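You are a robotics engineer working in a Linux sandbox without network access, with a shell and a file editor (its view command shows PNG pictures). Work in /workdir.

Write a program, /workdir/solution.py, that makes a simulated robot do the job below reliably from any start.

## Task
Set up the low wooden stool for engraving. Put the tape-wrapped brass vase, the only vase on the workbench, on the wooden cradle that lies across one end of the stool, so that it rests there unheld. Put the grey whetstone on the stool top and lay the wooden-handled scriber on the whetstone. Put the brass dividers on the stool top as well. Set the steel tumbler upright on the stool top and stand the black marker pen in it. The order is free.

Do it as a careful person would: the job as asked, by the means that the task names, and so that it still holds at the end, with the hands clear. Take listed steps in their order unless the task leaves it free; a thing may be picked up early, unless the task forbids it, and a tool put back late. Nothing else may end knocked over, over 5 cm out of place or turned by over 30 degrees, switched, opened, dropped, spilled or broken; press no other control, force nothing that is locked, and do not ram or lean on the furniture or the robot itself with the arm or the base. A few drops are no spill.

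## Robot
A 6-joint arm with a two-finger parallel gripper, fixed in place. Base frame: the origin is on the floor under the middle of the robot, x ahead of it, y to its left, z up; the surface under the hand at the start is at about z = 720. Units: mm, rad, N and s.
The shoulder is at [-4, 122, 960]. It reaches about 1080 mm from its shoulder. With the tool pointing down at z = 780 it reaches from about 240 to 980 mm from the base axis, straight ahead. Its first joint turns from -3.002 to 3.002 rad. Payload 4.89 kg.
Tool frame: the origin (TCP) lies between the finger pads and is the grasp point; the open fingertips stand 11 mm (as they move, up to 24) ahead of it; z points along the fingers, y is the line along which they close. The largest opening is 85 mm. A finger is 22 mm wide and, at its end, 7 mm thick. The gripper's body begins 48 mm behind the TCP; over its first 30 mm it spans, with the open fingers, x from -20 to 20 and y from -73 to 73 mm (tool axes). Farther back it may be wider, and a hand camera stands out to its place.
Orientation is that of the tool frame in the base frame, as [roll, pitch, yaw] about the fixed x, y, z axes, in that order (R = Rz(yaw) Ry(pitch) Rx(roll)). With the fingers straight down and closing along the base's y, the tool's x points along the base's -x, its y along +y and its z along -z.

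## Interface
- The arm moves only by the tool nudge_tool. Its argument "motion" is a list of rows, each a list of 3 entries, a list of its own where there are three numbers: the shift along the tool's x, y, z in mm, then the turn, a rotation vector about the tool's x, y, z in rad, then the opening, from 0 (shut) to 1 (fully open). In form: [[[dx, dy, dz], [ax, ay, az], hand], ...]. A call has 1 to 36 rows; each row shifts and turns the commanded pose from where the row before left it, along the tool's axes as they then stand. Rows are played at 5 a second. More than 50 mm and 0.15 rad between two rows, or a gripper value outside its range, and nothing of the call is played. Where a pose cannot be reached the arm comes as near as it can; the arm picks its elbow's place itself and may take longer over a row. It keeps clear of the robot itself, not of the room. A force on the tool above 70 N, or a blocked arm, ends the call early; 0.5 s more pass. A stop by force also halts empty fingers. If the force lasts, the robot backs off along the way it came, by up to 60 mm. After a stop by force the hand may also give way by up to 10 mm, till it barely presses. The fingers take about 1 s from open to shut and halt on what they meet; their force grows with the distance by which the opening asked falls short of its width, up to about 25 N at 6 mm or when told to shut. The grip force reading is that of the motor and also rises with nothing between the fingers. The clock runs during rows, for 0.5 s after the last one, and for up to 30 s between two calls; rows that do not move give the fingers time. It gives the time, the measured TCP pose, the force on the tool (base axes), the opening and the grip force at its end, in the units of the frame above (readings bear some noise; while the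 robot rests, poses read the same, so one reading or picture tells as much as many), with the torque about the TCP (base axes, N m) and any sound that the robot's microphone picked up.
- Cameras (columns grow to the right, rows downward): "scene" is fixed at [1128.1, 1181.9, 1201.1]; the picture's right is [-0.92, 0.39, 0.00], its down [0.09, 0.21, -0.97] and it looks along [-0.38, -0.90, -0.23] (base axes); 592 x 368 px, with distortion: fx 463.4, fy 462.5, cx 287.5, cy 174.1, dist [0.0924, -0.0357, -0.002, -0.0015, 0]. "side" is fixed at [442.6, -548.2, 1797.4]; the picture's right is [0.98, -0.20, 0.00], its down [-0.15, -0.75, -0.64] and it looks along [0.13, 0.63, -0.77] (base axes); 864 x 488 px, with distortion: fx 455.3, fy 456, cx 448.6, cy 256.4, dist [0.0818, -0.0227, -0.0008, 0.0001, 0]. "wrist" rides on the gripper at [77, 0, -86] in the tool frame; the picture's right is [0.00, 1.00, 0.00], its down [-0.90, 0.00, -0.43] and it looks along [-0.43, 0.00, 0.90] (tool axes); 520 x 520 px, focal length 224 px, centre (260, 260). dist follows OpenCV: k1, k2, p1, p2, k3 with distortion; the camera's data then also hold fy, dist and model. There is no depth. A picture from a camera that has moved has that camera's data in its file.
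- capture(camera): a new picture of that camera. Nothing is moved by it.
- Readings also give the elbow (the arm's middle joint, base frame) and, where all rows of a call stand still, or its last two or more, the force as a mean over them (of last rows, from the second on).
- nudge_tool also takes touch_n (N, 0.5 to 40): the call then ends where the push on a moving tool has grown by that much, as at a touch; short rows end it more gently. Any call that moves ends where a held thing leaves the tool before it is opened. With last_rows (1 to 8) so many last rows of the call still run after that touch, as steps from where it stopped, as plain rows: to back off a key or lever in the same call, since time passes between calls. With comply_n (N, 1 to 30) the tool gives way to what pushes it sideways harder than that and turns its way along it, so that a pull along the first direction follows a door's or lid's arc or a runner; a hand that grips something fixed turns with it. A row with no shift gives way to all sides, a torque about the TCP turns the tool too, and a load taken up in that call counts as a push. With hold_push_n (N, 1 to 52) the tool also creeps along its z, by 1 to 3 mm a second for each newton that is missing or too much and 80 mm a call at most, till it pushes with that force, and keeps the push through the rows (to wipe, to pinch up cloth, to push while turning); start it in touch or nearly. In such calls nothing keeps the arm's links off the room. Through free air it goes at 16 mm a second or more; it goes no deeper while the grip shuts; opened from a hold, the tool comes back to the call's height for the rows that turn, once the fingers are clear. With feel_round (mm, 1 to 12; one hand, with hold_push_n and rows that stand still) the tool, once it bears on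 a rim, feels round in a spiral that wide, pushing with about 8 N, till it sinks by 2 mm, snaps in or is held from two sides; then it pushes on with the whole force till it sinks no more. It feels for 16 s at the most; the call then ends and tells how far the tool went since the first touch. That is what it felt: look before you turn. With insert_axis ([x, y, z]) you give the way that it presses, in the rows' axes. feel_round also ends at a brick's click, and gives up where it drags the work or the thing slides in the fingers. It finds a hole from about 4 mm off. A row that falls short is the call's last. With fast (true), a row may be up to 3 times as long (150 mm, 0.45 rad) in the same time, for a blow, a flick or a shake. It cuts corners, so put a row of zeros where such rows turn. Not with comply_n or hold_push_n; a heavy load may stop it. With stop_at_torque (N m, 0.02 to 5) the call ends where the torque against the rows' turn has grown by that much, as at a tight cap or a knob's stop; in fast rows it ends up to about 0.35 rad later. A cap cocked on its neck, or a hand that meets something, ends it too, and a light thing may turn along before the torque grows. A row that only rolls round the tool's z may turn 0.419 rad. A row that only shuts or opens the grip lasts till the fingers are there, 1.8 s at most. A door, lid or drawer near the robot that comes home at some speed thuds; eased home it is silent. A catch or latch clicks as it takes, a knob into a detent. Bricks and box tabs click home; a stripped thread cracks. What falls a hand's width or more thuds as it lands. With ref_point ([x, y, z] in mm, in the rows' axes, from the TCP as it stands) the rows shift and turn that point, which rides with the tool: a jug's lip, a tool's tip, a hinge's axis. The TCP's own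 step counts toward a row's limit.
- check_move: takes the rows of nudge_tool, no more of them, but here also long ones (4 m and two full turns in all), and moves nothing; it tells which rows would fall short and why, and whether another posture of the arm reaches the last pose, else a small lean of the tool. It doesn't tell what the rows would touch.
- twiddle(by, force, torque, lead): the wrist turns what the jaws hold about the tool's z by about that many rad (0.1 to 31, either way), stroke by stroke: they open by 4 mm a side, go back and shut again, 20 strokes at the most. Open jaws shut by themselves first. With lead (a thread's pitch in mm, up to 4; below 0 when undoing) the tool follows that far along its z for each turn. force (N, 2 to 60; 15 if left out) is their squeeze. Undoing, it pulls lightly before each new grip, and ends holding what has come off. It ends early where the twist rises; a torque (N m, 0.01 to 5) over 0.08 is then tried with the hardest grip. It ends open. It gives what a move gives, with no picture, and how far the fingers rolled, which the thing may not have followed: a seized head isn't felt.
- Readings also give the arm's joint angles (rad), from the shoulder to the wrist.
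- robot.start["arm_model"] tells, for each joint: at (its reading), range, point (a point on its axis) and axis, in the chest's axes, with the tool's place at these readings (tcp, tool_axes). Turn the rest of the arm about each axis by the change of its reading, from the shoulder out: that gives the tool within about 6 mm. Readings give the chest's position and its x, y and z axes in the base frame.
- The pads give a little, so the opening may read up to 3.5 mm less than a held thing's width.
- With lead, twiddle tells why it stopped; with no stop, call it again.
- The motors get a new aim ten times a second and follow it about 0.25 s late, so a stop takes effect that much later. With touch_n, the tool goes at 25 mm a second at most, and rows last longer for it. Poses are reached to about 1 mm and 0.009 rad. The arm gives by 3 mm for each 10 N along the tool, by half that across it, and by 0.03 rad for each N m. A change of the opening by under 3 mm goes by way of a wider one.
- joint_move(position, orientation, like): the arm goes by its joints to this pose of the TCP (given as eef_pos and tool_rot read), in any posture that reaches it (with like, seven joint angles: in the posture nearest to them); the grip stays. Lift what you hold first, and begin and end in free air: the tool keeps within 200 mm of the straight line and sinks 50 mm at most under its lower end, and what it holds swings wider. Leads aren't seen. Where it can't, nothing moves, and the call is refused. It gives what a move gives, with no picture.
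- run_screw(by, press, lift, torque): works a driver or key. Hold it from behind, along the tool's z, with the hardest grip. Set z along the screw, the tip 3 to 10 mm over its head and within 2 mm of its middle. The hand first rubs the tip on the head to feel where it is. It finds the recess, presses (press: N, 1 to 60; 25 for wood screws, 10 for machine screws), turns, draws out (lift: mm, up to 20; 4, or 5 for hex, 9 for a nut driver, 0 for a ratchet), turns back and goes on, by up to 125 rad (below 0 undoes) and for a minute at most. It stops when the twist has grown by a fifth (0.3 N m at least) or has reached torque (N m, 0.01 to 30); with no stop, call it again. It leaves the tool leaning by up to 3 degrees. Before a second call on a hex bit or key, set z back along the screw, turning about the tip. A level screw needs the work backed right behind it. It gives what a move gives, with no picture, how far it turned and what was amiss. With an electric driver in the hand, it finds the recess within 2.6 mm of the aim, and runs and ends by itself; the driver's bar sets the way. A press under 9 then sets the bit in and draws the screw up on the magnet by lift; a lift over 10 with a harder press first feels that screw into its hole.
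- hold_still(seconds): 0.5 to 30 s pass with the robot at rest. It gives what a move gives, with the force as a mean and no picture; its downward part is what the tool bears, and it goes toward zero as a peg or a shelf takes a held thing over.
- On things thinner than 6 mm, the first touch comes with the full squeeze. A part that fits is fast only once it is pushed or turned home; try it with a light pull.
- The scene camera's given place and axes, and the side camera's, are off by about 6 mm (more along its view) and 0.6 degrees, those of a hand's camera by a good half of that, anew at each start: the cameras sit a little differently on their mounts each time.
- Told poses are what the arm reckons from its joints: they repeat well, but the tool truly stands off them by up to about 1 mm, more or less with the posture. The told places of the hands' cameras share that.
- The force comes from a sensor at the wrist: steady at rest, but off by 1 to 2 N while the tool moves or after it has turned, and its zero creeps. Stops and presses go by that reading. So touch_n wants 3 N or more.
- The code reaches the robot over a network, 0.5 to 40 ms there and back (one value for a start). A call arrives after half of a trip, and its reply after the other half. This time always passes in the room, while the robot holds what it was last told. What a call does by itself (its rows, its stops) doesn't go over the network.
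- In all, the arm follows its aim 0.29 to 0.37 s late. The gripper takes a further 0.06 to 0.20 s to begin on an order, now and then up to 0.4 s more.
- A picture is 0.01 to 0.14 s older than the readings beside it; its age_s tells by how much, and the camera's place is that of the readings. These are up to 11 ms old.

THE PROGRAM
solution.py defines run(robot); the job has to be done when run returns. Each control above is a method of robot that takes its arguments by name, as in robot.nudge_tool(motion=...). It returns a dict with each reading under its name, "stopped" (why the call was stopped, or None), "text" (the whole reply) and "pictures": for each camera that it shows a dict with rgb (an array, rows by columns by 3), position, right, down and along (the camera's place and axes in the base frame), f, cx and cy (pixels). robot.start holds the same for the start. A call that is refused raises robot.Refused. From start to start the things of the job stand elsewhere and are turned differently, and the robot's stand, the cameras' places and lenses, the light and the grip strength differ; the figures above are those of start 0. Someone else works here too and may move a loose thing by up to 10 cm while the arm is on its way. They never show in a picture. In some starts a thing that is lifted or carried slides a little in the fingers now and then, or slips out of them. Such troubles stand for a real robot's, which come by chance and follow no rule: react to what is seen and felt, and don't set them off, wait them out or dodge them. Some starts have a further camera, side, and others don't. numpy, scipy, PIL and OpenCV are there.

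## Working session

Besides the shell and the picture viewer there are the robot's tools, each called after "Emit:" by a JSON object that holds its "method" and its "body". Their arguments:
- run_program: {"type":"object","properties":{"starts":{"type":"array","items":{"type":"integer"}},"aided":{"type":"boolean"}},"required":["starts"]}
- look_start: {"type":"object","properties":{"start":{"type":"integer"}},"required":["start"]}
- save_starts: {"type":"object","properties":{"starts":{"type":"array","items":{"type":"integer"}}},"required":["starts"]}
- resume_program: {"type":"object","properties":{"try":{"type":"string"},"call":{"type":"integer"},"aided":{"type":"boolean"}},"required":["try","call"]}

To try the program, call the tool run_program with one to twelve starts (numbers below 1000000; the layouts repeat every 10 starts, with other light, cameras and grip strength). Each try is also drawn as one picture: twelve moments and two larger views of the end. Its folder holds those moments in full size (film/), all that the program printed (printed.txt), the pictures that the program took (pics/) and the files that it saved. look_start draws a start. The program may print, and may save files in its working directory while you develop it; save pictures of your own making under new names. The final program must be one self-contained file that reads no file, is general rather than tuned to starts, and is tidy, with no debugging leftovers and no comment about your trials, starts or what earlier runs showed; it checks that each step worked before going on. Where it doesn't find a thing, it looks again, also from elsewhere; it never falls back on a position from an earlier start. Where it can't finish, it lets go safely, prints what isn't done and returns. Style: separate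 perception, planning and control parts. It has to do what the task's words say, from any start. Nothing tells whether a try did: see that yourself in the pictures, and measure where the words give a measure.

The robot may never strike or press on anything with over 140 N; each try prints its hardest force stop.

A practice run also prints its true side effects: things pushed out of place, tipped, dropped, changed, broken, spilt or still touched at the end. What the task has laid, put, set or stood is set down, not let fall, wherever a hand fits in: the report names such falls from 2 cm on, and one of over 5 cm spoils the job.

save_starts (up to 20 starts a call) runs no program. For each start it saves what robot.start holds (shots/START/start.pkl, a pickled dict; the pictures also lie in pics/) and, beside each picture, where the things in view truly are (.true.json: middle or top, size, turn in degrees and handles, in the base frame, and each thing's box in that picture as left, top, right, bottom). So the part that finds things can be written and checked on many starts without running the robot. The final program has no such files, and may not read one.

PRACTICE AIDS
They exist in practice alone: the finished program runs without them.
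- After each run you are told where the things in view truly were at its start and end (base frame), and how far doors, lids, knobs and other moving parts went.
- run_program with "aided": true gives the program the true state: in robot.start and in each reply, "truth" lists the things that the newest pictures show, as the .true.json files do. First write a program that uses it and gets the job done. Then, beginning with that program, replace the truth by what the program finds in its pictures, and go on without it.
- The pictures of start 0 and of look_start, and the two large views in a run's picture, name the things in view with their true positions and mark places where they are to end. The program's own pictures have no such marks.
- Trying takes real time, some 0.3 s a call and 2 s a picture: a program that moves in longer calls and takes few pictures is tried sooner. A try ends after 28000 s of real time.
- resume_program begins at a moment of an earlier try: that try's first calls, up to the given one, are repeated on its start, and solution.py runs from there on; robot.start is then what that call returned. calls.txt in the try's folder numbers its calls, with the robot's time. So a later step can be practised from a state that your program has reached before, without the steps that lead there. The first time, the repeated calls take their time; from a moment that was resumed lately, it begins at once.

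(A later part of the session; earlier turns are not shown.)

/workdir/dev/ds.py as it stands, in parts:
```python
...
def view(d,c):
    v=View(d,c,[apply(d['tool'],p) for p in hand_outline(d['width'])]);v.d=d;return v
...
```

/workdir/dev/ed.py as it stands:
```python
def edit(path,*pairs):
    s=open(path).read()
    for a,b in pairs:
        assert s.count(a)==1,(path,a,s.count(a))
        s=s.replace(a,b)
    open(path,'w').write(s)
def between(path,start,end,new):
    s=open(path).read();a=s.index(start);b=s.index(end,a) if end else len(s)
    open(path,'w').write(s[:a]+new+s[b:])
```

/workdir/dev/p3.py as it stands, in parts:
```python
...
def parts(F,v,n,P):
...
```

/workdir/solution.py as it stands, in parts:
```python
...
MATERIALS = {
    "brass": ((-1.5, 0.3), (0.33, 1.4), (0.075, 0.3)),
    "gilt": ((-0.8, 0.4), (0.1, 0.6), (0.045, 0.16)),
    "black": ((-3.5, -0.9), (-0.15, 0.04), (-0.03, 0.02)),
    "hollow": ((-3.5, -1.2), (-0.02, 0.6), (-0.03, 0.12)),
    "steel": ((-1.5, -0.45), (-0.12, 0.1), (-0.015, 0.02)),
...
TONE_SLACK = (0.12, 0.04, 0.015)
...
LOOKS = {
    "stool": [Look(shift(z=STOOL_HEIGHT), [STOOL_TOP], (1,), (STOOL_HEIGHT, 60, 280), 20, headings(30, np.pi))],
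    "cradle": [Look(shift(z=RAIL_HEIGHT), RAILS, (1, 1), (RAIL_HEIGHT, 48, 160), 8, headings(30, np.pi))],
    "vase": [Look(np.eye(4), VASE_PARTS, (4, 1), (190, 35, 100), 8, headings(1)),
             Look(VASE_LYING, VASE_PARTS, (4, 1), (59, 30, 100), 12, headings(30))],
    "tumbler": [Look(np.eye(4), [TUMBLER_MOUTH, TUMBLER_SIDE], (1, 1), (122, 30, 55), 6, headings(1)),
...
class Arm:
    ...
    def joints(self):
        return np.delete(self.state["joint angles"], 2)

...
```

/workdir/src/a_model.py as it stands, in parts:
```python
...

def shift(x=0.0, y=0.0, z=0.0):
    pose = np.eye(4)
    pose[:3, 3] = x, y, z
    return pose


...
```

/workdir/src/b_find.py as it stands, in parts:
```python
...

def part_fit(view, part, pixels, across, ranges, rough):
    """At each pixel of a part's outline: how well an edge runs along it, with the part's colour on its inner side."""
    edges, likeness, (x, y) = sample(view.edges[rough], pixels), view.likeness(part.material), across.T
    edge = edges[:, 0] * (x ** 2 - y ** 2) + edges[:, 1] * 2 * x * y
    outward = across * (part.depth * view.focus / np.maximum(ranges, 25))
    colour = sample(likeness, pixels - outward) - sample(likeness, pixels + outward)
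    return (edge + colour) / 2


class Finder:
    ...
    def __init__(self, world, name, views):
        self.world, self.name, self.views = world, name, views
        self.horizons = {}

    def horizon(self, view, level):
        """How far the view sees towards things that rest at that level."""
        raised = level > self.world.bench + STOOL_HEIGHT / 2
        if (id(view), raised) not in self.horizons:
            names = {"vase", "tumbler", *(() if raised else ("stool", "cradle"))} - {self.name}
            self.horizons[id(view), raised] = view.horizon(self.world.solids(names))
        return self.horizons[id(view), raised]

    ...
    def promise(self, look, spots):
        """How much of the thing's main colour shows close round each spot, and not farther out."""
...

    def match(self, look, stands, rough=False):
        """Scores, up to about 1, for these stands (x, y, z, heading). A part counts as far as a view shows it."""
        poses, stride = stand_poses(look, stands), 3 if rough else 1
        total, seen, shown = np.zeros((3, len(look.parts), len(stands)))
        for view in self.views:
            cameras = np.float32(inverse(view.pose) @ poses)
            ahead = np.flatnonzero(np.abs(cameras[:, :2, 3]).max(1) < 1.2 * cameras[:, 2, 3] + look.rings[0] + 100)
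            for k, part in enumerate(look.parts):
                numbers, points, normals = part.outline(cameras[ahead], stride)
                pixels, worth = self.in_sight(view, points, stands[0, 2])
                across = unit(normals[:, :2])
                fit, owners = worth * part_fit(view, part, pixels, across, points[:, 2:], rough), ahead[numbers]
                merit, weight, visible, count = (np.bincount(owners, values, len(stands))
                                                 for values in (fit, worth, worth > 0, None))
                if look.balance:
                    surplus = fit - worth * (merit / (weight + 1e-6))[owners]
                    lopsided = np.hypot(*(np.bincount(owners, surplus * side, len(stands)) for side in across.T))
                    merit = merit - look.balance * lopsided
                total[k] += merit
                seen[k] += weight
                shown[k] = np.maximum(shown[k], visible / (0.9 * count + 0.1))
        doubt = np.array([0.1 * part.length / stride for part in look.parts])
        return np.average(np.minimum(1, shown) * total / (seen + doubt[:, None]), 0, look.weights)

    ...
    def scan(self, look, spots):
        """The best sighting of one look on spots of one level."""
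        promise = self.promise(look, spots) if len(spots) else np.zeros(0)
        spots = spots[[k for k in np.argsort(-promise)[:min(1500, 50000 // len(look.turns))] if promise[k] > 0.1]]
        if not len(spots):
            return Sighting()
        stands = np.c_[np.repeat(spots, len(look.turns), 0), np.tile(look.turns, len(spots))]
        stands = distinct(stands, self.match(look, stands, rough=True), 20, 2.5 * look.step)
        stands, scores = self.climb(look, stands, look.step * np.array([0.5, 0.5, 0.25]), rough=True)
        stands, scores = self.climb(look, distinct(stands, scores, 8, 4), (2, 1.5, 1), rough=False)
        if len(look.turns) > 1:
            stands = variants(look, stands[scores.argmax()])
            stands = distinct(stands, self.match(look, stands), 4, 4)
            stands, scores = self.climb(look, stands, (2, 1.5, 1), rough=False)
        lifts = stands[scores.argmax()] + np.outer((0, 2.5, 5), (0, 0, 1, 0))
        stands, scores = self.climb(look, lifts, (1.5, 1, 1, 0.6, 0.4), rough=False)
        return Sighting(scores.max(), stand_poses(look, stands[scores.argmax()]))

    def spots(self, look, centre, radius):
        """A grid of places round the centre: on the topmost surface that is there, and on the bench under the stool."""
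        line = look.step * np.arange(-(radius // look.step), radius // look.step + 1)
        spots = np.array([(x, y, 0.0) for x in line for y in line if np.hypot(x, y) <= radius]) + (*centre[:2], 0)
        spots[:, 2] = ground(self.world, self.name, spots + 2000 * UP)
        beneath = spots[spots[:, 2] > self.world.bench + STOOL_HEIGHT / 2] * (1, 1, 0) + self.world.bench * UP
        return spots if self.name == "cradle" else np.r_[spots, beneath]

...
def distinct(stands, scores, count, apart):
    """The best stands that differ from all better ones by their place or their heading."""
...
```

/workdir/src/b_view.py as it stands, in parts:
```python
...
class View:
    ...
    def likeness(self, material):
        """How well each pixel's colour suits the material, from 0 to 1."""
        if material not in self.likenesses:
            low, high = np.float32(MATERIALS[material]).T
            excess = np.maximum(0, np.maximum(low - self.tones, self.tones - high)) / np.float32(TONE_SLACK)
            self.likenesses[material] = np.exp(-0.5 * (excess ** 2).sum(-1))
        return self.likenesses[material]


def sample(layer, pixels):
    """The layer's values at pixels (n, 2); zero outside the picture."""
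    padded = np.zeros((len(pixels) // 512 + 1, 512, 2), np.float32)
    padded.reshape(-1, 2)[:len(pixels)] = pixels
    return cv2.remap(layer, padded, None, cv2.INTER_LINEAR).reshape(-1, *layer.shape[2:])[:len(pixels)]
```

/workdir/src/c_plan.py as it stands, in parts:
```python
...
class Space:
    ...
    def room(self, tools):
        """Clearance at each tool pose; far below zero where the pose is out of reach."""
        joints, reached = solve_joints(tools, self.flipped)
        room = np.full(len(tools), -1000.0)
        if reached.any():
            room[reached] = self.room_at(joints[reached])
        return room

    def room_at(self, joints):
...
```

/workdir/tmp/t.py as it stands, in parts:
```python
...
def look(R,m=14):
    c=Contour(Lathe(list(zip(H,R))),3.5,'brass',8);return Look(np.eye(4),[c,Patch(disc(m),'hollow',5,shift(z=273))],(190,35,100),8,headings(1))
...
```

Emit:
{"method": "run_program", "body": {"starts": [60,61,62,63,64,65,66,67,68,69], "aided": false}}

```text
start 60: the program ran to its end; ended at 403 s after 169 calls; force stops 0; side effects: none; picture: runs/032_start60/film.png
truly, at the start (base frame, mm): tape-wrapped brass vase middle [374.0, -169.0, 856.0], turned -136.0 degrees; wooden vase cradle middle [999.0, 158.0, 994.0], turned 90.0 degrees; whetstone middle [404.0, 274.0, 732.0], turned 59.0 degrees; stool top top [760.0, 146.0, 975.0], turned 90.0 degrees; engraving scriber middle [853.0, 212.0, 980.0], turned -170.0 degrees; brass dividers middle [401.0, 105.0, 724.0], turned -16.0 degrees; steel tumbler middle [772.0, 630.0, 781.0], turned -57.0 degrees; marker pen middle [419.0, 423.0, 728.0], turned -180.0 degrees
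truly, at the end (base frame, mm): tape-wrapped brass vase middle [978.0, 151.0, 1149.0], turned 105.0 degrees; wooden vase cradle middle [999.0, 158.0, 994.0], turned 90.0 degrees; whetstone middle [692.0, 194.0, 987.0], turned 90.0 degrees; stool top top [760.0, 146.0, 975.0], turned 90.0 degrees; engraving scriber middle [690.0, 193.0, 1005.0], turned -179.0 degrees; brass dividers middle [743.0, 73.0, 979.0], turned 0.0 degrees; steel tumbler middle [816.0, 159.0, 1036.0], turned -76.0 degrees; marker pen middle [827.0, 158.0, 1025.0], turned -18.0 degrees; marker cap middle [837.0, 150.0, 1062.0], turned -18.0 degrees; dividers leg middle [709.0, 68.0, 979.0], turned to 0.0 degrees (shut 0.0, open 70.0); low work stool middle [830.0, 146.0, 853.0], turned 90.0 degrees; grey cord middle [940.0, 59.0, 993.0]; sliding cradle bar middle [1027.0, 156.0, 994.0], slid to 0.0 (shut 0.0, open 35.0)
truly, parts that move: dividers leg turns from 0 (shut) to 70 (open) degrees: 0 at the start, 0 to 0 on the way, 0 at the end; sliding cradle bar slides from 0 (shut) to 35 (open) mm: -0 at the start, -0 to -0 on the way, 0 at the end; tiny key turns from -40 (shut) to 40 (open) degrees: -0 at the start, -0 to -0 on the way, -0 at the end; cycle key turns from -40 (shut) to 40 (open) degrees: 0 at the start, 0 to 0 on the way, 0 at the end
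whetstone: it slipped out of the fingers
The stool is set up.

start 61: the program ran to its end; ended at 472 s after 211 calls; force stops 0; side effects: none; picture: runs/032_start61/film.png
truly, at the start (base frame, mm): tape-wrapped brass vase middle [417.0, 120.0, 856.0], turned -22.0 degrees; wooden vase cradle middle [949.0, 208.0, 994.0], turned 90.0 degrees; whetstone middle [402.0, 364.0, 732.0], turned -93.0 degrees; stool top top [710.0, 196.0, 975.0], turned 90.0 degrees; engraving scriber middle [803.0, 262.0, 980.0], turned -170.0 degrees; brass dividers middle [276.0, 237.0, 724.0], turned 3.0 degrees; steel tumbler middle [543.0, 864.0, 781.0], turned -92.0 degrees; marker pen middle [369.0, 473.0, 728.0], turned -180.0 degrees
truly, at the end (base frame, mm): tape-wrapped brass vase middle [927.0, 203.0, 1149.0], turned -92.0 degrees; wooden vase cradle middle [949.0, 208.0, 994.0], turned 90.0 degrees; whetstone middle [637.0, 244.0, 987.0], turned -90.0 degrees; stool top top [710.0, 196.0, 975.0], turned 90.0 degrees; engraving scriber middle [634.0, 243.0, 1005.0], turned 179.0 degrees; brass dividers middle [692.0, 120.0, 979.0], turned -1.0 degrees; steel tumbler middle [756.0, 202.0, 1036.0], turned -150.0 degrees; marker pen middle [765.0, 202.0, 1025.0], turned 23.0 degrees; marker cap middle [778.0, 200.0, 1062.0], turned 23.0 degrees; dividers leg middle [657.0, 116.0, 979.0], turned to 0.0 degrees (shut 0.0, open 70.0); grey cord middle [890.0, 109.0, 993.0]; low work stool middle [780.0, 196.0, 853.0], turned 90.0 degrees; sliding cradle bar middle [977.0, 206.0, 994.0], slid to 0.0 (shut 0.0, open 35.0); neck end cradle nut middle [997.0, 296.0, 994.0], turned to 0.0 degrees (shut 0.0, open 10080.0)
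truly, parts that move: sliding cradle bar slides from 0 (shut) to 35 (open) mm: -0 at the start, -0 to -0 on the way, 0 at the end; neck end cradle nut turns from 0 (shut) to 10080 (open) degrees: 0 at the start, 0 to 0 on the way, 0 at the end; dividers leg turns from 0 (shut) to 70 (open) degrees: 0 at the start, 0 to 0 on the way, 0 at the end; kitchen scale tare button slides from 0 (shut) to 2 (open) mm: -0 at the start, -0 to -0 on the way, -0 at the end
scriber: it slipped out of the fingers
pen: it slipped out of the fingers
pen: it slipped out of the fingers
The stool is set up.

start 62: the program ran to its end; ended at 521 s after 225 calls; force stops 0; side effects: none; picture: runs/032_start62/film.png
truly, at the start (base frame, mm): tape-wrapped brass vase middle [377.0, 13.0, 856.0], turned 61.0 degrees; wooden vase cradle middle [807.0, 606.0, 994.0], turned 135.0 degrees; whetstone middle [110.0, 445.0, 732.0], turned 95.0 degrees; stool top top [646.0, 428.0, 975.0], turned 135.0 degrees; engraving scriber middle [666.0, 541.0, 980.0], turned -125.0 degrees; brass dividers middle [413.0, 232.0, 726.0], turned 100.0 degrees; steel tumbler middle [80.0, 709.0, 781.0], turned 118.0 degrees; marker pen middle [209.0, 383.0, 728.0], turned -135.0 degrees
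truly, at the end (base frame, mm): tape-wrapped brass vase middle [792.0, 592.0, 1149.0], turned 54.0 degrees; wooden vase cradle middle [807.0, 606.0, 994.0], turned 135.0 degrees; whetstone middle [562.0, 416.0, 987.0], turned 135.0 degrees; stool top top [646.0, 428.0, 975.0], turned 135.0 degrees; engraving scriber middle [560.0, 414.0, 1005.0], turned -135.0 degrees; brass dividers middle [687.0, 367.0, 979.0], turned 44.0 degrees; steel tumbler middle [674.0, 477.0, 1036.0], turned -90.0 degrees; marker pen middle [684.0, 484.0, 1025.0], turned 16.0 degrees; marker cap middle [695.0, 487.0, 1063.0], turned 16.0 degrees; dividers leg middle [665.0, 340.0, 979.0], turned to 0.0 degrees (shut 0.0, open 70.0); grey cord middle [836.0, 494.0, 993.0]; low work stool middle [696.0, 478.0, 853.0], turned 135.0 degrees; sliding cradle bar middle [829.0, 624.0, 994.0], slid to 0.0 (shut 0.0, open 35.0); foot end cradle nut middle [908.0, 573.0, 994.0], turned to -0.0 degrees (shut 0.0, open 10080.0); neck end cradle nut middle [779.0, 702.0, 994.0], turned to 0.0 degrees (shut 0.0, open 10080.0)
truly, parts that move: dividers leg turns from 0 (shut) to 70 (open) degrees: 0 at the start, 0 to 1.8 on the way, 0 at the end; sliding cradle bar slides from 0 (shut) to 35 (open) mm: -0 at the start, -0 to -0 on the way, 0 at the end; neck end cradle nut turns from 0 (shut) to 10080 (open) degrees: 0 at the start, 0 to 0 on the way, 0 at the end; foot end cradle nut turns from 0 (shut) to 10080 (open) degrees: 0 at the start, 0 to 0 on the way, -0 at the end; kitchen scale tare button slides from 0 (shut) to 2 (open) mm: -0 at the start, -0 to -0 on the way, -0 at the end
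dividers: the fingers did not close on it properly
tumbler: it slipped out of the fingers
The stool is set up.

start 63: the program ran to its end; ended at 398 s after 167 calls; force stops 0; side effects: none; picture: runs/032_start63/film.png
truly, at the start (base frame, mm): tape-wrapped brass vase middle [346.0, -24.0, 856.0], turned -97.0 degrees; wooden vase cradle middle [949.0, 208.0, 994.0], turned 90.0 degrees; whetstone middle [264.0, 512.0, 732.0], turned -140.0 degrees; stool top top [710.0, 196.0, 975.0], turned 90.0 degrees; engraving scriber middle [803.0, 262.0, 980.0], turned -170.0 degrees; brass dividers middle [237.0, 221.0, 724.0], turned -78.0 degrees; steel tumbler middle [664.0, 624.0, 781.0], turned -161.0 degrees; marker pen middle [369.0, 473.0, 728.0], turned -180.0 degrees
truly, at the end (base frame, mm): tape-wrapped brass vase middle [930.0, 203.0, 1149.0], turned 165.0 degrees; wooden vase cradle middle [949.0, 208.0, 994.0], turned 90.0 degrees; whetstone middle [639.0, 244.0, 987.0], turned 90.0 degrees; stool top top [710.0, 196.0, 975.0], turned 90.0 degrees; engraving scriber middle [637.0, 243.0, 1005.0], turned 178.0 degrees; brass dividers middle [693.0, 120.0, 979.0], turned -1.0 degrees; steel tumbler middle [757.0, 206.0, 1036.0], turned 177.0 degrees; marker pen middle [771.0, 205.0, 1025.0], turned -25.0 degrees; marker cap middle [781.0, 203.0, 1063.0], turned -25.0 degrees; dividers leg middle [659.0, 116.0, 979.0], turned to 0.0 degrees (shut 0.0, open 70.0); grey cord middle [890.0, 109.0, 993.0]; low work stool middle [780.0, 196.0, 853.0], turned 90.0 degrees; sliding cradle bar middle [977.0, 206.0, 994.0], slid to 0.2 (shut 0.0, open 35.0); foot end cradle nut middle [997.0, 113.0, 994.0], turned to -0.0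 degrees (shut 0.0, open 10080.0); neck end cradle nut middle [998.0, 296.0, 994.0], turned to 0.0 degrees (shut 0.0, open 10080.0)
truly, parts that move: foot end cradle nut turns from 0 (shut) to 10080 (open) degrees: 0 at the start, 0 to 0 on the way, -0 at the end; sliding cradle bar slides from 0 (shut) to 35 (open) mm: -0 at the start, -0 to 0.2 on the way, 0.2 at the end; neck end cradle nut turns from 0 (shut) to 10080 (open) degrees: 0 at the start, 0 to 0 on the way, 0 at the end; dividers leg turns from 0 (shut) to 70 (open) degrees: 0 at the start, 0 to 0 on the way, 0 at the end; cycle key turns from -40 (shut) to 40 (open) degrees: 0 at the start, 0 to 0 on the way, 0 at the end; tiny key turns from -40 (shut) to 40 (open) degrees: -0 at the start, -0 to -0 on the way, -0 at the end
The stool is set up.

start 64: the program ran to its end; ended at 369 s after 155 calls; force stops 0; side effects: none; picture: runs/032_start64/film.png
truly, at the start (base frame, mm): tape-wrapped brass vase middle [459.0, -156.0, 856.0], turned 114.0 degrees; wooden vase cradle middle [999.0, 208.0, 994.0], turned 90.0 degrees; whetstone middle [340.0, 458.0, 732.0], turned 103.0 degrees; stool top top [760.0, 196.0, 975.0], turned 90.0 degrees; engraving scriber middle [853.0, 262.0, 980.0], turned -170.0 degrees; brass dividers middle [366.0, 127.0, 724.0], turned -18.0 degrees; steel tumbler middle [705.0, 586.0, 781.0], turned -157.0 degrees; marker pen middle [419.0, 473.0, 728.0], turned -180.0 degrees
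truly, at the end (base frame, mm): tape-wrapped brass vase middle [983.0, 205.0, 1149.0], turned 4.0 degrees; wooden vase cradle middle [999.0, 208.0, 994.0], turned 90.0 degrees; whetstone middle [693.0, 245.0, 987.0], turned 90.0 degrees; stool top top [760.0, 196.0, 975.0], turned 90.0 degrees; engraving scriber middle [691.0, 245.0, 1005.0], turned -180.0 degrees; brass dividers middle [748.0, 121.0, 979.0], turned 0.0 degrees; steel tumbler middle [815.0, 210.0, 1036.0], turned -155.0 degrees; marker pen middle [825.0, 209.0, 1025.0], turned -23.0 degrees; marker cap middle [837.0, 206.0, 1062.0], turned -23.0 degrees; dividers leg middle [713.0, 117.0, 979.0], turned to 0.0 degrees (shut 0.0, open 70.0); low work stool middle [830.0, 196.0, 853.0], turned 90.0 degrees; grey cord middle [940.0, 109.0, 993.0]; sliding cradle bar middle [1027.0, 206.0, 994.0], slid to 0.0 (shut 0.0, open 35.0)
truly, parts that move: dividers leg turns from 0 (shut) to 70 (open) degrees: 0 at the start, 0 to 0 on the way, 0 at the end; sliding cradle bar slides from 0 (shut) to 35 (open) mm: -0 at the start, -0 to -0 on the way, 0 at the end
The stool is set up.

start 65: the simulator could not run this start; take another

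start 66: the program did not end by itself; ended at 28 s after 22 calls; force stops 0; side effects: none; picture: runs/032_start66/film.png
truly, at the start (base frame, mm): tape-wrapped brass vase middle [438.0, -137.0, 856.0], turned 174.0 degrees; wooden vase cradle middle [999.0, -142.0, 994.0], turned 90.0 degrees; whetstone middle [442.0, -5.0, 732.0], turned -41.0 degrees; stool top top [760.0, -154.0, 975.0], turned 90.0 degrees; engraving scriber middle [853.0, -88.0, 980.0], turned -170.0 degrees; brass dividers middle [416.0, -349.0, 724.0], turned -76.0 degrees; steel tumbler middle [674.0, 450.0, 781.0], turned 94.0 degrees; marker pen middle [419.0, 123.0, 728.0], turned -180.0 degrees
truly, at the end (base frame, mm): tape-wrapped brass vase middle [438.0, -137.0, 856.0], turned 174.0 degrees; wooden vase cradle middle [999.0, -142.0, 994.0], turned 90.0 degrees; whetstone middle [442.0, -5.0, 732.0], turned -41.0 degrees; stool top top [760.0, -154.0, 975.0], turned 90.0 degrees; engraving scriber middle [853.0, -88.0, 980.0], turned -170.0 degrees; brass dividers middle [416.0, -349.0, 724.0], turned -76.0 degrees; steel tumbler middle [674.0, 450.0, 781.0], turned 94.0 degrees; marker pen middle [419.0, 123.0, 728.0], turned -180.0 degrees
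truly, parts that move: dividers leg turns from 0 (shut) to 70 (open) degrees: 0 at the start, 0 to 0 on the way, 0 at the end; sliding cradle bar slides from 0 (shut) to 35 (open) mm: -0 at the start, -0 to -0 on the way, -0 at the end; foot end cradle nut turns from 0 (shut) to 10080 (open) degrees: 0 at the start, 0 to 0 on the way, 0 at the end

start 67: the program ran to its end; ended at 376 s after 154 calls; force stops 0; side effects: none; picture: runs/032_start67/film.png
truly, at the start (base frame, mm): tape-wrapped brass vase middle [315.0, 83.0, 857.0], turned 92.0 degrees; wooden vase cradle middle [949.0, 207.0, 994.0], turned 90.0 degrees; whetstone middle [337.0, 325.0, 732.0], turned 65.0 degrees; stool top top [710.0, 196.0, 975.0], turned 90.0 degrees; engraving scriber middle [803.0, 262.0, 980.0], turned -170.0 degrees; brass dividers middle [289.0, 210.0, 724.0], turned -171.0 degrees; steel tumbler middle [615.0, 662.0, 781.0], turned -149.0 degrees; marker pen middle [369.0, 473.0, 728.0], turned -180.0 degrees
truly, at the end (base frame, mm): tape-wrapped brass vase middle [931.0, 205.0, 1149.0], turned 2.0 degrees; wooden vase cradle middle [949.0, 207.0, 994.0], turned 90.0 degrees; whetstone middle [639.0, 246.0, 987.0], turned 90.0 degrees; stool top top [710.0, 196.0, 975.0], turned 90.0 degrees; engraving scriber middle [638.0, 245.0, 1005.0], turned 179.0 degrees; brass dividers middle [695.0, 123.0, 979.0], turned 180.0 degrees; steel tumbler middle [763.0, 206.0, 1036.0], turned -173.0 degrees; marker pen middle [776.0, 206.0, 1025.0], turned -24.0 degrees; marker cap middle [787.0, 209.0, 1063.0], turned -24.0 degrees; dividers leg middle [729.0, 127.0, 979.0], turned to 0.0 degrees (shut 0.0, open 70.0); grey cord middle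 [890.0, 108.0, 993.0]; low work stool middle [781.0, 196.0, 853.0], turned 90.0 degrees; sliding cradle bar middle [978.0, 205.0, 994.0], slid to 0.0 (shut 0.0, open 35.0)
truly, parts that move: dividers leg turns from 0 (shut) to 70 (open) degrees: 0 at the start, 0 to 0 on the way, 0 at the end; sliding cradle bar slides from 0 (shut) to 35 (open) mm: -0 at the start, -0 to -0 on the way, 0 at the end
The stool is set up.

start 68: the program ran to its end; ended at 378 s after 156 calls; force stops 0; side effects: none; picture: runs/032_start68/film.png
truly, at the start (base frame, mm): tape-wrapped brass vase middle [452.0, 11.0, 856.0], turned 45.0 degrees; wooden vase cradle middle [999.0, 258.0, 994.0], turned 90.0 degrees; whetstone middle [380.0, 261.0, 732.0], turned -166.0 degrees; stool top top [760.0, 246.0, 975.0], turned 90.0 degrees; engraving scriber middle [853.0, 312.0, 980.0], turned -170.0 degrees; brass dividers middle [269.0, 222.0, 724.0], turned 115.0 degrees; steel tumbler middle [455.0, 687.0, 781.0], turned 38.0 degrees; marker pen middle [419.0, 523.0, 728.0], turned -180.0 degrees
truly, at the end (base frame, mm): tape-wrapped brass vase middle [979.0, 252.0, 1149.0], turned -54.0 degrees; wooden vase cradle middle [999.0, 258.0, 994.0], turned 90.0 degrees; whetstone middle [691.0, 294.0, 987.0], turned -90.0 degrees; stool top top [760.0, 246.0, 975.0], turned 90.0 degrees; engraving scriber middle [690.0, 294.0, 1005.0], turned 180.0 degrees; brass dividers middle [746.0, 172.0, 979.0], turned -179.0 degrees; steel tumbler middle [815.0, 257.0, 1036.0], turned -2.0 degrees; marker pen middle [825.0, 254.0, 1025.0], turned -23.0 degrees; marker cap middle [837.0, 252.0, 1062.0], turned -23.0 degrees; dividers leg middle [780.0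, 177.0, 979.0], turned to 0.0 degrees (shut 0.0, open 70.0); low work stool middle [830.0, 246.0, 853.0], turned 90.0 degrees; grey cord middle [940.0, 159.0, 993.0]; sliding cradle bar middle [1027.0, 256.0, 994.0], slid to 0.0 (shut 0.0, open 35.0); neck end cradle nut middle [1047.0, 346.0, 994.0], turned to 0.0 degrees (shut 0.0, open 10080.0); foot end cradle nut middle [1047.0, 163.0, 994.0], turned to -0.0 degrees (shut 0.0, open 10080.0)
truly, parts that move: dividers leg turns from 0 (shut) to 70 (open) degrees: 0 at the start, 0 to 0 on the way, 0 at the end; sliding cradle bar slides from 0 (shut) to 35 (open) mm: -0 at the start, -0 to -0 on the way, 0 at the end; foot end cradle nut turns from 0 (shut) to 10080 (open) degrees: 0 at the start, 0 to 0 on the way, -0 at the end; neck end cradle nut turns from 0 (shut) to 10080 (open) degrees: 0 at the start, 0 to 0 on the way, 0 at the end
The stool is set up.

start 69: the program ran to its end; ended at 422 s after 183 calls; force stops 0; side effects: none; picture: runs/032_start69/film.png
truly, at the start (base frame, mm): tape-wrapped brass vase middle [344.0, -118.0, 856.0], turned 64.0 degrees; wooden vase cradle middle [949.0, 208.0, 994.0], turned 90.0 degrees; whetstone middle [269.0, 232.0, 732.0], turned 97.0 degrees; stool top top [710.0, 196.0, 975.0], turned 90.0 degrees; engraving scriber middle [803.0, 262.0, 980.0], turned -170.0 degrees; brass dividers middle [233.0, 391.0, 724.0], turned -67.0 degrees; steel tumbler middle [437.0, 792.0, 781.0], turned -123.0 degrees; marker pen middle [369.0, 473.0, 728.0], turned -180.0 degrees
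truly, at the end (base frame, mm): tape-wrapped brass vase middle [935.0, 205.0, 1149.0], turned -44.0 degrees; wooden vase cradle middle [949.0, 208.0, 994.0], turned 90.0 degrees; whetstone middle [642.0, 245.0, 987.0], turned 90.0 degrees; stool top top [710.0, 196.0, 975.0], turned 90.0 degrees; engraving scriber middle [639.0, 244.0, 1005.0], turned 180.0 degrees; brass dividers middle [696.0, 122.0, 979.0], turned -180.0 degrees; steel tumbler middle [763.0, 210.0, 1036.0], turned 179.0 degrees; marker pen middle [777.0, 210.0, 1025.0], turned -25.0 degrees; marker cap middle [787.0, 208.0, 1063.0], turned -25.0 degrees; dividers leg middle [731.0, 126.0, 979.0], turned to 0.0 degrees (shut 0.0, open 70.0); grey cord middle [890.0, 109.0, 993.0]; low work stool middle [780.0, 196.0, 853.0], turned 90.0 degrees; sliding cradle bar middle [977.0, 206.0, 994.0], slid to 0.2 (shut 0.0, open 35.0); foot end cradle nut middle [997.0, 113.0, 994.0], turned to 0.0 degrees (shut 0.0, open 10080.0); neck end cradle nut middle [998.0, 296.0, 994.0], turned to 0.0 degrees (shut 0.0, open 10080.0)
truly, parts that move: dividers leg turns from 0 (shut) to 70 (open) degrees: 0 at the start, 0 to 0 on the way, 0 at the end; foot end cradle nut turns from 0 (shut) to 10080 (open) degrees: 0 at the start, 0 to 0 on the way, 0 at the end; sliding cradle bar slides from 0 (shut) to 35 (open) mm: -0 at the start, -0 to 0.2 on the way, 0.2 at the end; neck end cradle nut turns from 0 (shut) to 10080 (open) degrees: 0 at the start, 0 to 0 on the way, 0 at the end
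dividers: it did not stay in its place
The stool is set up.
```

```bash
cd /workdir && ls -la runs/032_start66 runs/032_start66/pics runs/032_start66/film; cat runs/032_start66/printed.txt; echo ----; cut -c1-260 runs/032_start66/calls.txt; echo; ls -la --time-style=full-iso runs/032_start6*/film.png
```

```text
runs/032_start66:
total 1032
drwxr-xr-x  4 agent agent   4096 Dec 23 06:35 .
drwxr-xr-x 84 agent agent   4096 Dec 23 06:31 ..
-rw-r--r--  1 agent agent    414 Jan  1  1970 calls.txt
drwxr-xr-x  2 agent agent   4096 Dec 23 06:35 film
-rw-r--r--  1 agent agent 942747 Jan  1  1970 film.png
drwxr-xr-x  2 agent agent   4096 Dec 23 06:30 pics
-rw-r--r--  1 agent agent      0 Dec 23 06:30 printed.txt
-rw-r--r--  1 agent agent  87601 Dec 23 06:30 solution.py

runs/032_start66/film:
total 2648
drwxr-xr-x 2 agent agent   4096 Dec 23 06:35 .
drwxr-xr-x 4 agent agent   4096 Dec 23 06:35 ..
-rw-r--r-- 1 agent agent 233839 Jan  1  1970 00_0s.png
-rw-r--r-- 1 agent agent 233839 Jan  1  1970 01_0s.png
-rw-r--r-- 1 agent agent 216752 Jan  1  1970 02_6s.png
-rw-r--r-- 1 agent agent 216752 Jan  1  1970 03_6s.png
-rw-r--r-- 1 agent agent 218478 Jan  1  1970 04_12s.png
-rw-r--r-- 1 agent agent 218478 Jan  1  1970 05_12s.png
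-rw-r--r-- 1 agent agent 217425 Jan  1  1970 06_18s.png
-rw-r--r-- 1 agent agent 217425 Jan  1  1970 07_18s.png
-rw-r--r-- 1 agent agent 216585 Jan  1  1970 08_23s.png
-rw-r--r-- 1 agent agent 216585 Jan  1  1970 09_23s.png
-rw-r--r-- 1 agent agent 237021 Jan  1  1970 10_28s.png
-rw-r--r-- 1 agent agent 237021 Jan  1  1970 11_28s.png

runs/032_start66/pics:
total 6104
drwxr-xr-x 2 agent agent   4096 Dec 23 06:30 .
drwxr-xr-x 4 agent agent   4096 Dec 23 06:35 ..
-rw-r--r-- 1 agent agent    276 Jan  1  1970 000_scene.json
-rw-r--r-- 1 agent agent 295239 Jan  1  1970 000_scene.png
-rw-r--r-- 1 agent agent    274 Jan  1  1970 000_side.json
-rw-r--r-- 1 agent agent 542790 Jan  1  1970 000_side.png
-rw-r--r-- 1 agent agent    195 Jan  1  1970 000_wrist.json
-rw-r--r-- 1 agent agent 445099 Jan  1  1970 000_wrist.png
-rw-r--r-- 1 agent agent    195 Jan  1  1970 002_wrist.json
-rw-r--r-- 1 agent agent 413774 Jan  1  1970 002_wrist.png
-rw-r--r-- 1 agent agent    196 Jan  1  1970 005_wrist.json
-rw-r--r-- 1 agent agent 427309 Jan  1  1970 005_wrist.png
-rw-r--r-- 1 agent agent    195 Jan  1  1970 007_wrist.json
-rw-r--r-- 1 agent agent 448702 Jan  1  1970 007_wrist.png
-rw-r--r-- 1 agent agent    194 Jan  1  1970 009_wrist.json
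-rw-r--r-- 1 agent agent 445145 Jan  1  1970 009_wrist.png
-rw-r--r-- 1 agent agent    196 Jan  1  1970 012_wrist.json
-rw-r--r-- 1 agent agent 444991 Jan  1  1970 012_wrist.png
-rw-r--r-- 1 agent agent    199 Jan  1  1970 014_wrist.json
-rw-r--r-- 1 agent agent 441381 Jan  1  1970 014_wrist.png
-rw-r--r-- 1 agent agent    199 Jan  1  1970 017_wrist.json
-rw-r--r-- 1 agent agent 451077 Jan  1  1970 017_wrist.png
-rw-r--r-- 1 agent agent    198 Jan  1  1970 019_wrist.json
-rw-r--r-- 1 agent agent 457268 Jan  1  1970 019_wrist.png
-rw-r--r-- 1 agent agent    195 Jan  1  1970 022_wrist.json
-rw-r--r-- 1 agent agent 453178 Jan  1  1970 022_wrist.png
-rw-r--r-- 1 agent agent    196 Jan  1  1970 024_wrist.json
-rw-r--r-- 1 agent agent 457749 Jan  1  1970 024_wrist.png
-rw-r--r-- 1 agent agent    195 Jan  1  1970 026_wrist.json
-rw-r--r-- 1 agent agent 433240 Jan  1  1970 026_wrist.png
----
1 3.6 s nudge_tool
2 3.6 s capture
3 6.0 s nudge_tool
4 6.0 s capture
5 8.3 s nudge_tool
6 8.3 s capture
7 10.4 s nudge_tool
8 10.4 s capture
9 12.4 s nudge_tool
10 12.5 s capture
11 14.6 s nudge_tool
12 14.6 s capture
13 17.6 s nudge_tool
14 17.6 s capture
15 20.2 s nudge_tool
16 20.2 s capture
17 22.7 s nudge_tool
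18 22.7 s capture
19 25.2 s nudge_tool
20 25.2 s capture
21 27.7 s nudge_tool
22 27.7 s capture

-rw-r--r-- 1 agent agent 1424593 1970-01-01 00:00:00.000000000 +0000 runs/032_start60/film.png
-rw-r--r-- 1 agent agent 1358433 1970-01-01 00:00:00.000000000 +0000 runs/032_start61/film.png
-rw-r--r-- 1 agent agent 1382819 1970-01-01 00:00:00.000000000 +0000 runs/032_start62/film.png
-rw-r--r-- 1 agent agent 1404849 1970-01-01 00:00:00.000000000 +0000 runs/032_start63/film.png
-rw-r--r-- 1 agent agent 1363431 1970-01-01 00:00:00.000000000 +0000 runs/032_start64/film.png
-rw-r--r-- 1 agent agent  942747 1970-01-01 00:00:00.000000000 +0000 runs/032_start66/film.png
-rw-r--r-- 1 agent agent 1370669 1970-01-01 00:00:00.000000000 +0000 runs/032_start67/film.png
-rw-r--r-- 1 agent agent 1413178 1970-01-01 00:00:00.000000000 +0000 runs/032_start68/film.png
-rw-r--r-- 1 agent agent 1466643 1970-01-01 00:00:00.000000000 +0000 runs/032_start69/film.png
```

View /workdir/runs/032_start66/film.png

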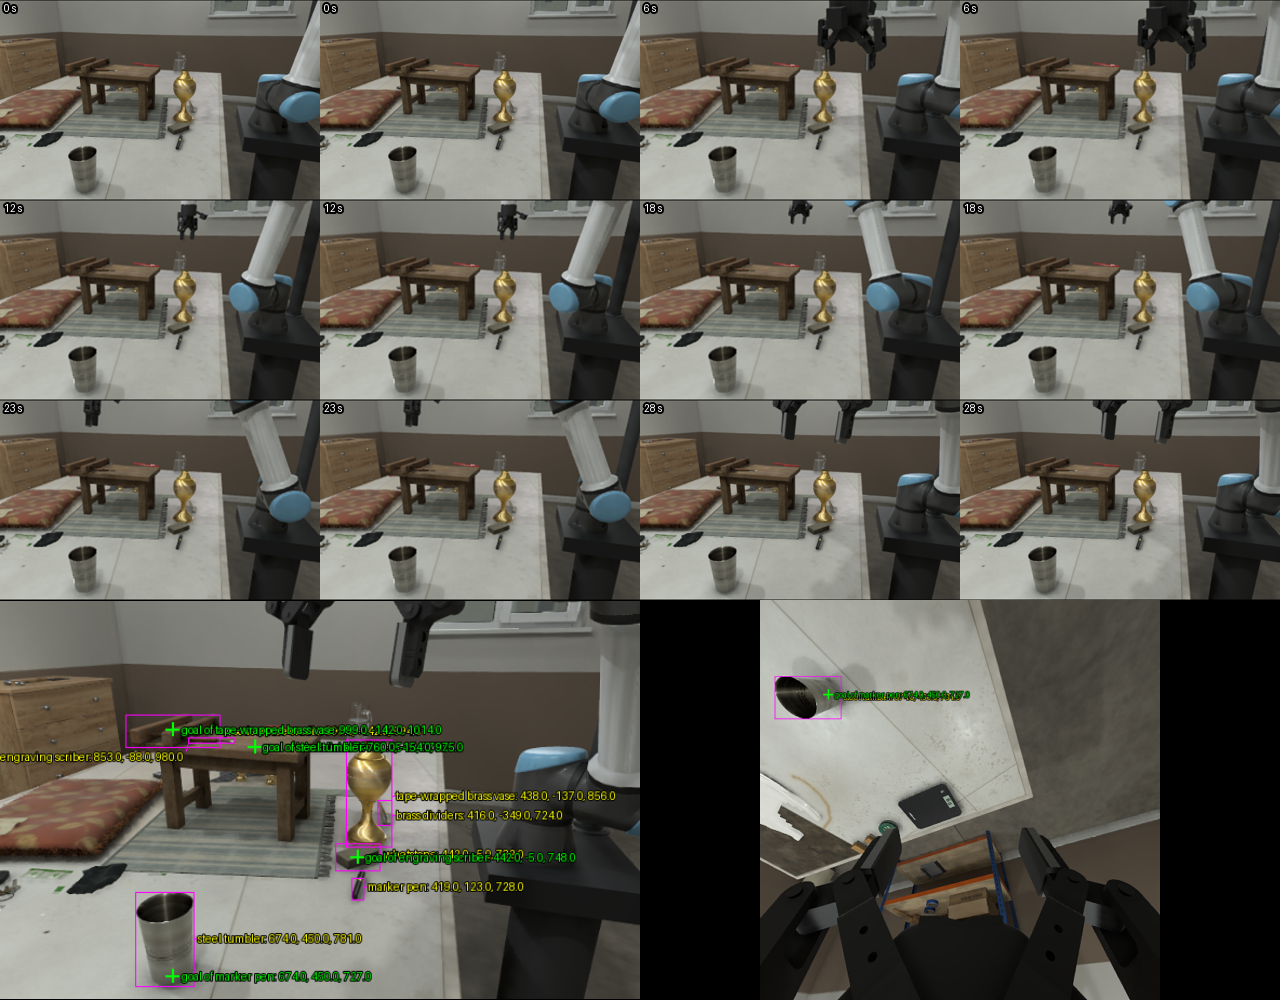

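```bash
cd /workdir && nproc && free -m && cat /sys/fs/cgroup/memory.max /sys/fs/cgroup/memory.peak /sys/fs/cgroup/memory.events 2>/dev/null; cat /sys/fs/cgroup/cpu.max 2>/dev/null; dmesg 2>/dev/null | tail -5; cat runs/032_start66/pics/002_wrist.json; echo; cat dev/fake.py | head -80; ls -la --time-style=full-iso runs/ | tail -12
```

```text
2
               total        used        free      shared  buff/cache   available
Mem:            3984         337        3644          13         223        3647
Swap:              0           0           0
{"position": [76.4, 480.2, 1247.6], "right": [-0.9995, 0.0322, -0.0045], "down": [0.0298, 0.9642, 0.2632], "along": [0.0128, 0.263, -0.9647], "f": 224.3, "cx": 260.0, "cy": 260.0, "age_s": 0.042}
"""Kinematic dry runs on random layouts, with perfect perception, slips and moved things."""
import sys,time,traceback,builtins
exec(open(sys.argv[1]).read())
np.set_printoptions(precision=0,suppress=True,linewidth=200)
VERB=len(sys.argv)>4
def rest(name,x,y,yaw,world,k=0,top=2000.):
    look=LOOKS[name][k];z=ground(world,name,np.array([[x,y,top]]))[0]
    return shift(x,y,z)@turn('z',yaw)@look.rest
def free(world,name,P,m):
    h=apply(P,SHAPES[name].hull());sp=np.c_[h,np.zeros(len(h))][None]
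    lv=h[:,2].min()
    oth=world.solids([n for n in world.poses if n!=name and not(n=='stool' and lv>900)])+world.clutter+STAND[:1]
    if lv>900 and not (np.abs(apply(inverse(world.poses['stool']),middle(name,P)[None])[0,:2])<np.array(STOOL_HALF)-15).all(): return False
    return gap_to(oth,sp)[0]>m
def layout(rng):
    w=World();a=rng.choice([0,0,0,0,0,0,np.pi/4,-np.pi/4]);F=turn('z',a)@shift(rng.choice([776,826]),rng.choice([-154,-54,46,146,196,246]) if not a else -np.sign(a)*rng.choice([154,54,204]),975)
    w.poses['stool']=F;w.poses['cradle']=F@shift(152,9,38)
    w.poses['scriber']=rest('scriber',*(F@shift(27,66))[:2,3],a+np.radians(-170),w)
    w.poses['pen']=rest('pen',*(F@shift(-407,277))[:2,3],a+np.pi,w)
    for p in((-90,-400),(-10,-450),(70,-470)): w.clutter.append((Box((-60,60),(-60,60),(0,110)),F@shift(*p,-255)))
    for n,xr,yr in(('vase',(-520,-360),(-370,90)),('whetstone',(-530,-370),(20,400)),('dividers',(-560,-370),(-200,200)),('tumbler',(-380,-40),(370,680))):
        for _ in range(999):
            x,y=(F@shift(rng.uniform(*xr),rng.uniform(*yr)))[:2,3];P=rest(n,x,y,rng.uniform(-3.14,3.14),w)
            if free(w,n,P,45 if n!='vase' else 60) and 310<np.hypot(x,y)<1030: w.poses[n]=P;break
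        else: return layout(rng)
    return w
class Fake:
    class Refused(Exception): pass
    def __init__(s,seed):
        s.rng=np.random.default_rng(seed);s.w=layout(s.rng);s.q=np.array([0.483,-0.15,1.407,1.257,1.571,0.483]);s.T=arm_frames(s.q)[-1]
        s.width=85.;s.held=None;s.want=None;s.t=0;s.notes=[];s.start=s.state()
        s.slip=s.rng.choice(['tumbler','tumbler','tumbler','pen','dividers','scriber','whetstone','vase','none']);s.slip_at=s.rng.integers(6,45)
        s.mover=s.rng.choice(['tumbler','pen','dividers','scriber','whetstone','vase','none'])
    def state(s,stopped=None):
        return {'eef_pos':s.T[:3,3].tolist(),'tool_rot':roll_pitch_yaw(s.T),'width':s.width,'joint angles':np.insert(s.q,2,0).tolist(),'stopped':stopped,'t':s.t}
    def capture(s,camera):
        C=s.T@CAMERA_ON_TOOL;return {'pictures':{'wrist':{'position':C[:3,3],'C':C}}}
    def joint_move(s,position,orientation,like):
        s.q=np.delete(like,2);s.T=arm_frames(s.q)[-1];s.t+=3;return s.state()
    def scatter(s,n,c,r,k):
        for i in range(999):
            d=s.rng.normal(0,r+i/5,2);P=rest(n,c[0]+d[0],c[1]+d[1],s.rng.uniform(-3.14,3.14),s.w,k,ground(s.w,n,c[None])[0]+50)
            if free(s.w,n,P,3): s.w.poses[n]=P;return P
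    def nudge_tool(s,motion,touch_n=None):
        assert 1<=len(motion)<=36
        for d,r,h in motion:
            assert np.linalg.norm(d)<=50 and np.linalg.norm(r)<=0.15,(d,r)
            T=s.T@twist(np.r_[d,r]);s.t+=0.2;q,ok=solve_joints(T,s.q[4]<0)
            if not ok: s.notes.append('UNREACH')
            if touch_n and T[2,3]<s.T[2,3]-0.3:
                if s.held:
                    n=s.held.name;P=T@s.held.pose;pts=apply(P,SHAPES[n].hull());lo=pts[pts[:,2].argmin()]
                    g=ground(s.w,n,middle(n,P)[None])[0]+(TUMBLER_FLOOR-2 if n=='pen' and abs(P[2,0])>.7 else 0)
                else:
                    pts=apply(T,finger_balls(s.width)[:,:3]);lo=pts[pts[:,2].argmin()]-4.5*UP;g=ground(s.w,'scriber',lo[None])[0] if s.want and s.want[1].grounded else 0
                if lo[2]<g-1: return s.state('touch')
            s.T,s.q=T,q
            if h==0 and not s.held and s.width>0 and s.want:
                n,g=s.want;s.want=None
                if distance(s.w.poses[n]@g.tool,T)<16: s.held=hold_of(n,s.w.poses.pop(n),T);s.width=g.width;s.rows=0
                else: s.width=0
            elif h>0:
                s.width=85*h
                if s.held:
                    n=s.held.name;P=T@s.held.pose;s.held=None
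                    if n=='pen' and abs(P[2,0])>.7: s.pen_in=True
                    else:
                        if n in SAG: k=0 if P[2,2]>.7 else 2 if P[2,2]<-.7 else 1;look=LOOKS[n][k];P=max((P@turn('z',a) for a in SPINS),key=lambda Q:look.rest[2,:3]@Q[2,:3])
                        else: look=LOOKS[n][0]
                        S=P@inverse(look.rest)
                        s.w.poses[n]=rest(n,S[0,3],S[1,3],heading(S),s.w,[l is look for l in LOOKS[n]].index(True),P[2,3])
                        if abs(s.w.poses[n][2,3]-P[2,3])>16: s.notes.append(f'FALL {n}')
            if s.held:
                s.rows+=1
                if s.slip==s.held.name and s.rows==s.slip_at:
                    n=s.slip;s.slip=None;c=middle(n,T@s.held.pose);s.held=None;s.width=0
                    k={'tumbler':s.rng.choice([0,2,1,1,1,2,2]),'vase':s.rng.choice([0,1]),'whetstone':s.rng.choice([0,1,1,1])}.get(n,0)
                    P=s.scatter(n,c,60 if n in('tumbler','pen') else 25,k);s.notes.append(f'slip {n} k{k} at {middle(n,P)} h{np.degrees(heading(P@inverse(LOOKS[n][k].rest))):.0f}');return s.state('left the tool')
        return s.state()
class Finder:
drwxr-xr-x  4 agent agent 4096 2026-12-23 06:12:11.360211583 +0000 031_start50
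drwxr-xr-x  4 agent agent 4096 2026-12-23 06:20:11.564211583 +0000 031_start51
drwxr-xr-x  4 agent agent 4096 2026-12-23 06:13:00.776211583 +0000 031_start52
drwxr-xr-x  4 agent agent 4096 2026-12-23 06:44:50.040211583 +0000 032_start60
drwxr-xr-x  4 agent agent 4096 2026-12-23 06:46:25.496211583 +0000 032_start61
drwxr-xr-x  4 agent agent 4096 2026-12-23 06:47:21.580211583 +0000 032_start62
drwxr-xr-x  4 agent agent 4096 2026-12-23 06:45:02.452211583 +0000 032_start63
drwxr-xr-x  4 agent agent 4096 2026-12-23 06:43:54.164211583 +0000 032_start64
drwxr-xr-x  4 agent agent 4096 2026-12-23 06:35:42.048211583 +0000 032_start66
drwxr-xr-x  4 agent agent 4096 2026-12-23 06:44:08.512211583 +0000 032_start67
drwxr-xr-x  4 agent agent 4096 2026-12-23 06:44:27.488211583 +0000 032_start68
drwxr-xr-x  4 agent agent 4096 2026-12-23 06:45:03.980211583 +0000 032_start69
```

```bash
cd /workdir && cp solution.py /tmp/before_mem.py && cat dev/ed.py && cat dev/build.sh && grep -n "likeness" src/*.py dev/log.py | cut -c1-170
```

```text
def edit(path,*pairs):
    s=open(path).read()
    for a,b in pairs:
        assert s.count(a)==1,(path,a,s.count(a))
        s=s.replace(a,b)
    open(path,'w').write(s)
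def between(path,start,end,new):
    s=open(path).read();a=s.index(start);b=s.index(end,a) if end else len(s)
    open(path,'w').write(s[:a]+new+s[b:])
cd /workdir; cat src/a_model.py src/b_view.py src/b_look.py src/b_find.py src/c_plan.py src/c_task.py src/d_control.py src/e_job.py > final.py
cp final.py solution.py; [ -n "$1" ] && cat dev/log.py >> solution.py; [ "$1" = hook ] && cat dev/hook.py >> solution.py; python -c "import ast;ast.parse(open('/workdir/solution.py').read())"; wc -l solution.py
src/b_find.py:13:    edges, likeness, (x, y) = sample(view.edges[rough], pixels), view.likeness(part.material), across.T
src/b_find.py:16:    colour = sample(likeness, pixels - outward) - sample(likeness, pixels + outward)
src/b_find.py:49:            total += worth * sample(view.likeness(look.parts[0].material), pixels)
src/b_find.py:192:        brass = cv2.morphologyEx(np.float32(view.likeness("brass") > 0.6), cv2.MORPH_CLOSE, np.ones((13, 13)))
src/b_view.py:98:        self.likenesses = {}
src/b_view.py:123:    def likeness(self, material):
src/b_view.py:125:        if material not in self.likenesses:
src/b_view.py:128:            self.likenesses[material] = np.exp(-0.5 * (excess ** 2).sum(-1))
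src/b_view.py:129:        return self.likenesses[material]
```

```bash
cd /workdir && cat > dev/e60.py <<'EOF'
from ed import *
edit('src/a_model.py',
('''def shift(x=0.0''','''def in_batches(function, items, size):
    """A function's values for a long array, worked out part by part so that little memory is needed."""
    return np.concatenate([np.zeros(0), *(function(items[k:k + size]) for k in range(0, len(items), size))])


def shift(x=0.0'''))
edit('src/b_view.py',
('''        self.likenesses = {}
''',''),
('''        if material not in self.likenesses:
            low, high = np.float32(MATERIALS[material]).T
            excess = np.maximum(0, np.maximum(low - self.tones, self.tones - high)) / np.float32(TONE_SLACK)
            self.likenesses[material] = np.exp(-0.5 * (excess ** 2).sum(-1))
        return self.likenesses[material]
''','''        low, high = np.float32(MATERIALS[material]).T
        excess = np.maximum(0, np.maximum(low - self.tones, self.tones - high)) / np.float32(TONE_SLACK)
        return np.exp(-0.5 * (excess ** 2).sum(-1))
'''))
between('src/b_find.py','def part_fit(','class Finder:','')
edit('src/b_find.py',
('''        self.horizons = {}
''','''        materials = {part.material for look in LOOKS[name] for part in look.parts}
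        self.likenesses = {(view, material): view.likeness(material) for view in views for material in materials}
        self.horizons = {}
'''),
('if (id(view), raised) not in','if (view, raised) not in'),
('self.horizons[id(view), raised] = ','self.horizons[view, raised] = '),
('return self.horizons[id(view), raised]','return self.horizons[view, raised]'),
('sample(view.likeness(look.parts[0].material), pixels)','sample(self.likenesses[view, look.parts[0].material], pixels)'),
('''    def match(self, look''','''    def fit(self, view, part, pixels, across, ranges, rough):
        """At each pixel of a part's outline: how well an edge runs along it, with the part's colour on its inside."""
        edges, likeness, (x, y) = sample(view.edges[rough], pixels), self.likenesses[view, part.material], across.T
        edge = edges[:, 0] * (x ** 2 - y ** 2) + edges[:, 1] * 2 * x * y
        outward = across * (part.depth * view.focus / np.maximum(ranges, 25))
        colour = sample(likeness, pixels - outward) - sample(likeness, pixels + outward)
        return (edge + colour) / 2

    def match(self, look'''),
('worth * part_fit(view,','worth * self.fit(view,'),
('''        promise = self.promise(look, spots) if len(spots) else np.zeros(0)
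''','''        promise = in_batches(lambda batch: self.promise(look, batch), spots, 5000)
'''),
('''        stands = distinct(stands, self.match(look, stands, rough=True), 20, 2.5 * look.step)
''','''        scores = in_batches(lambda batch: self.match(look, batch, rough=True), stands, 2000)
        stands = distinct(stands, scores, 20, 2.5 * look.step)
'''),
('''        spots = np.array([(x, y, 0.0) for x in line for y in line if np.hypot(x, y) <= radius]) + (*centre[:2], 0)
''','''        grid = np.stack(np.meshgrid(line, line, 0.0, indexing="ij"), -1).reshape(-1, 3)
        spots = grid[np.hypot(grid[:, 0], grid[:, 1]) <= radius] + (*centre[:2], 0)
'''))
edit('src/c_plan.py',
('''        if reached.any():
            room[reached] = self.room_at(joints[reached])
''','''        room[reached] = in_batches(self.room_at, joints[reached], 200)
'''))
EOF
PYTHONPATH=dev python dev/e60.py && bash dev/build.sh && export OMP_NUM_THREADS=1 OPENBLAS_NUM_THREADS=1 && python dev/mem.py solution.py 032_start66
```

```text
1778 solution.py
imports 98
views           1.5s peak 234 MB now 233 MB
stool           1.4s peak 248 MB now 234 MB
      0.533 [ 827. -154.  975.]
cradle          4.2s peak 261 MB now 234 MB
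      0.603 [ 977.4 -144.9 1015.5]
vase           10.3s peak 296 MB now 234 MB
      0.392 [ 438.6 -137.   856. ]
tumbler        10.3s peak 296 MB now 258 MB
      0.516 [674.4 451.5 781. ]
whetstone       3.9s peak 296 MB now 265 MB
      0.563 [444.   -4.2 732.5]
scriber         6.2s peak 304 MB now 273 MB
      0.445 [855.5 -88.1 981. ]
dividers        7.6s peak 304 MB now 284 MB
      0.349 [ 417.6 -350.2  724. ]
pen             5.5s peak 304 MB now 273 MB
      0.517 [419.4 119.4 730. ]
brass           0.7s peak 304 MB now 285 MB
2 [(array([ 883., -523.]), array([ 86., 201., 924.])), (array([1003.,  954.]), array([108.,  54., 828.]))]
```

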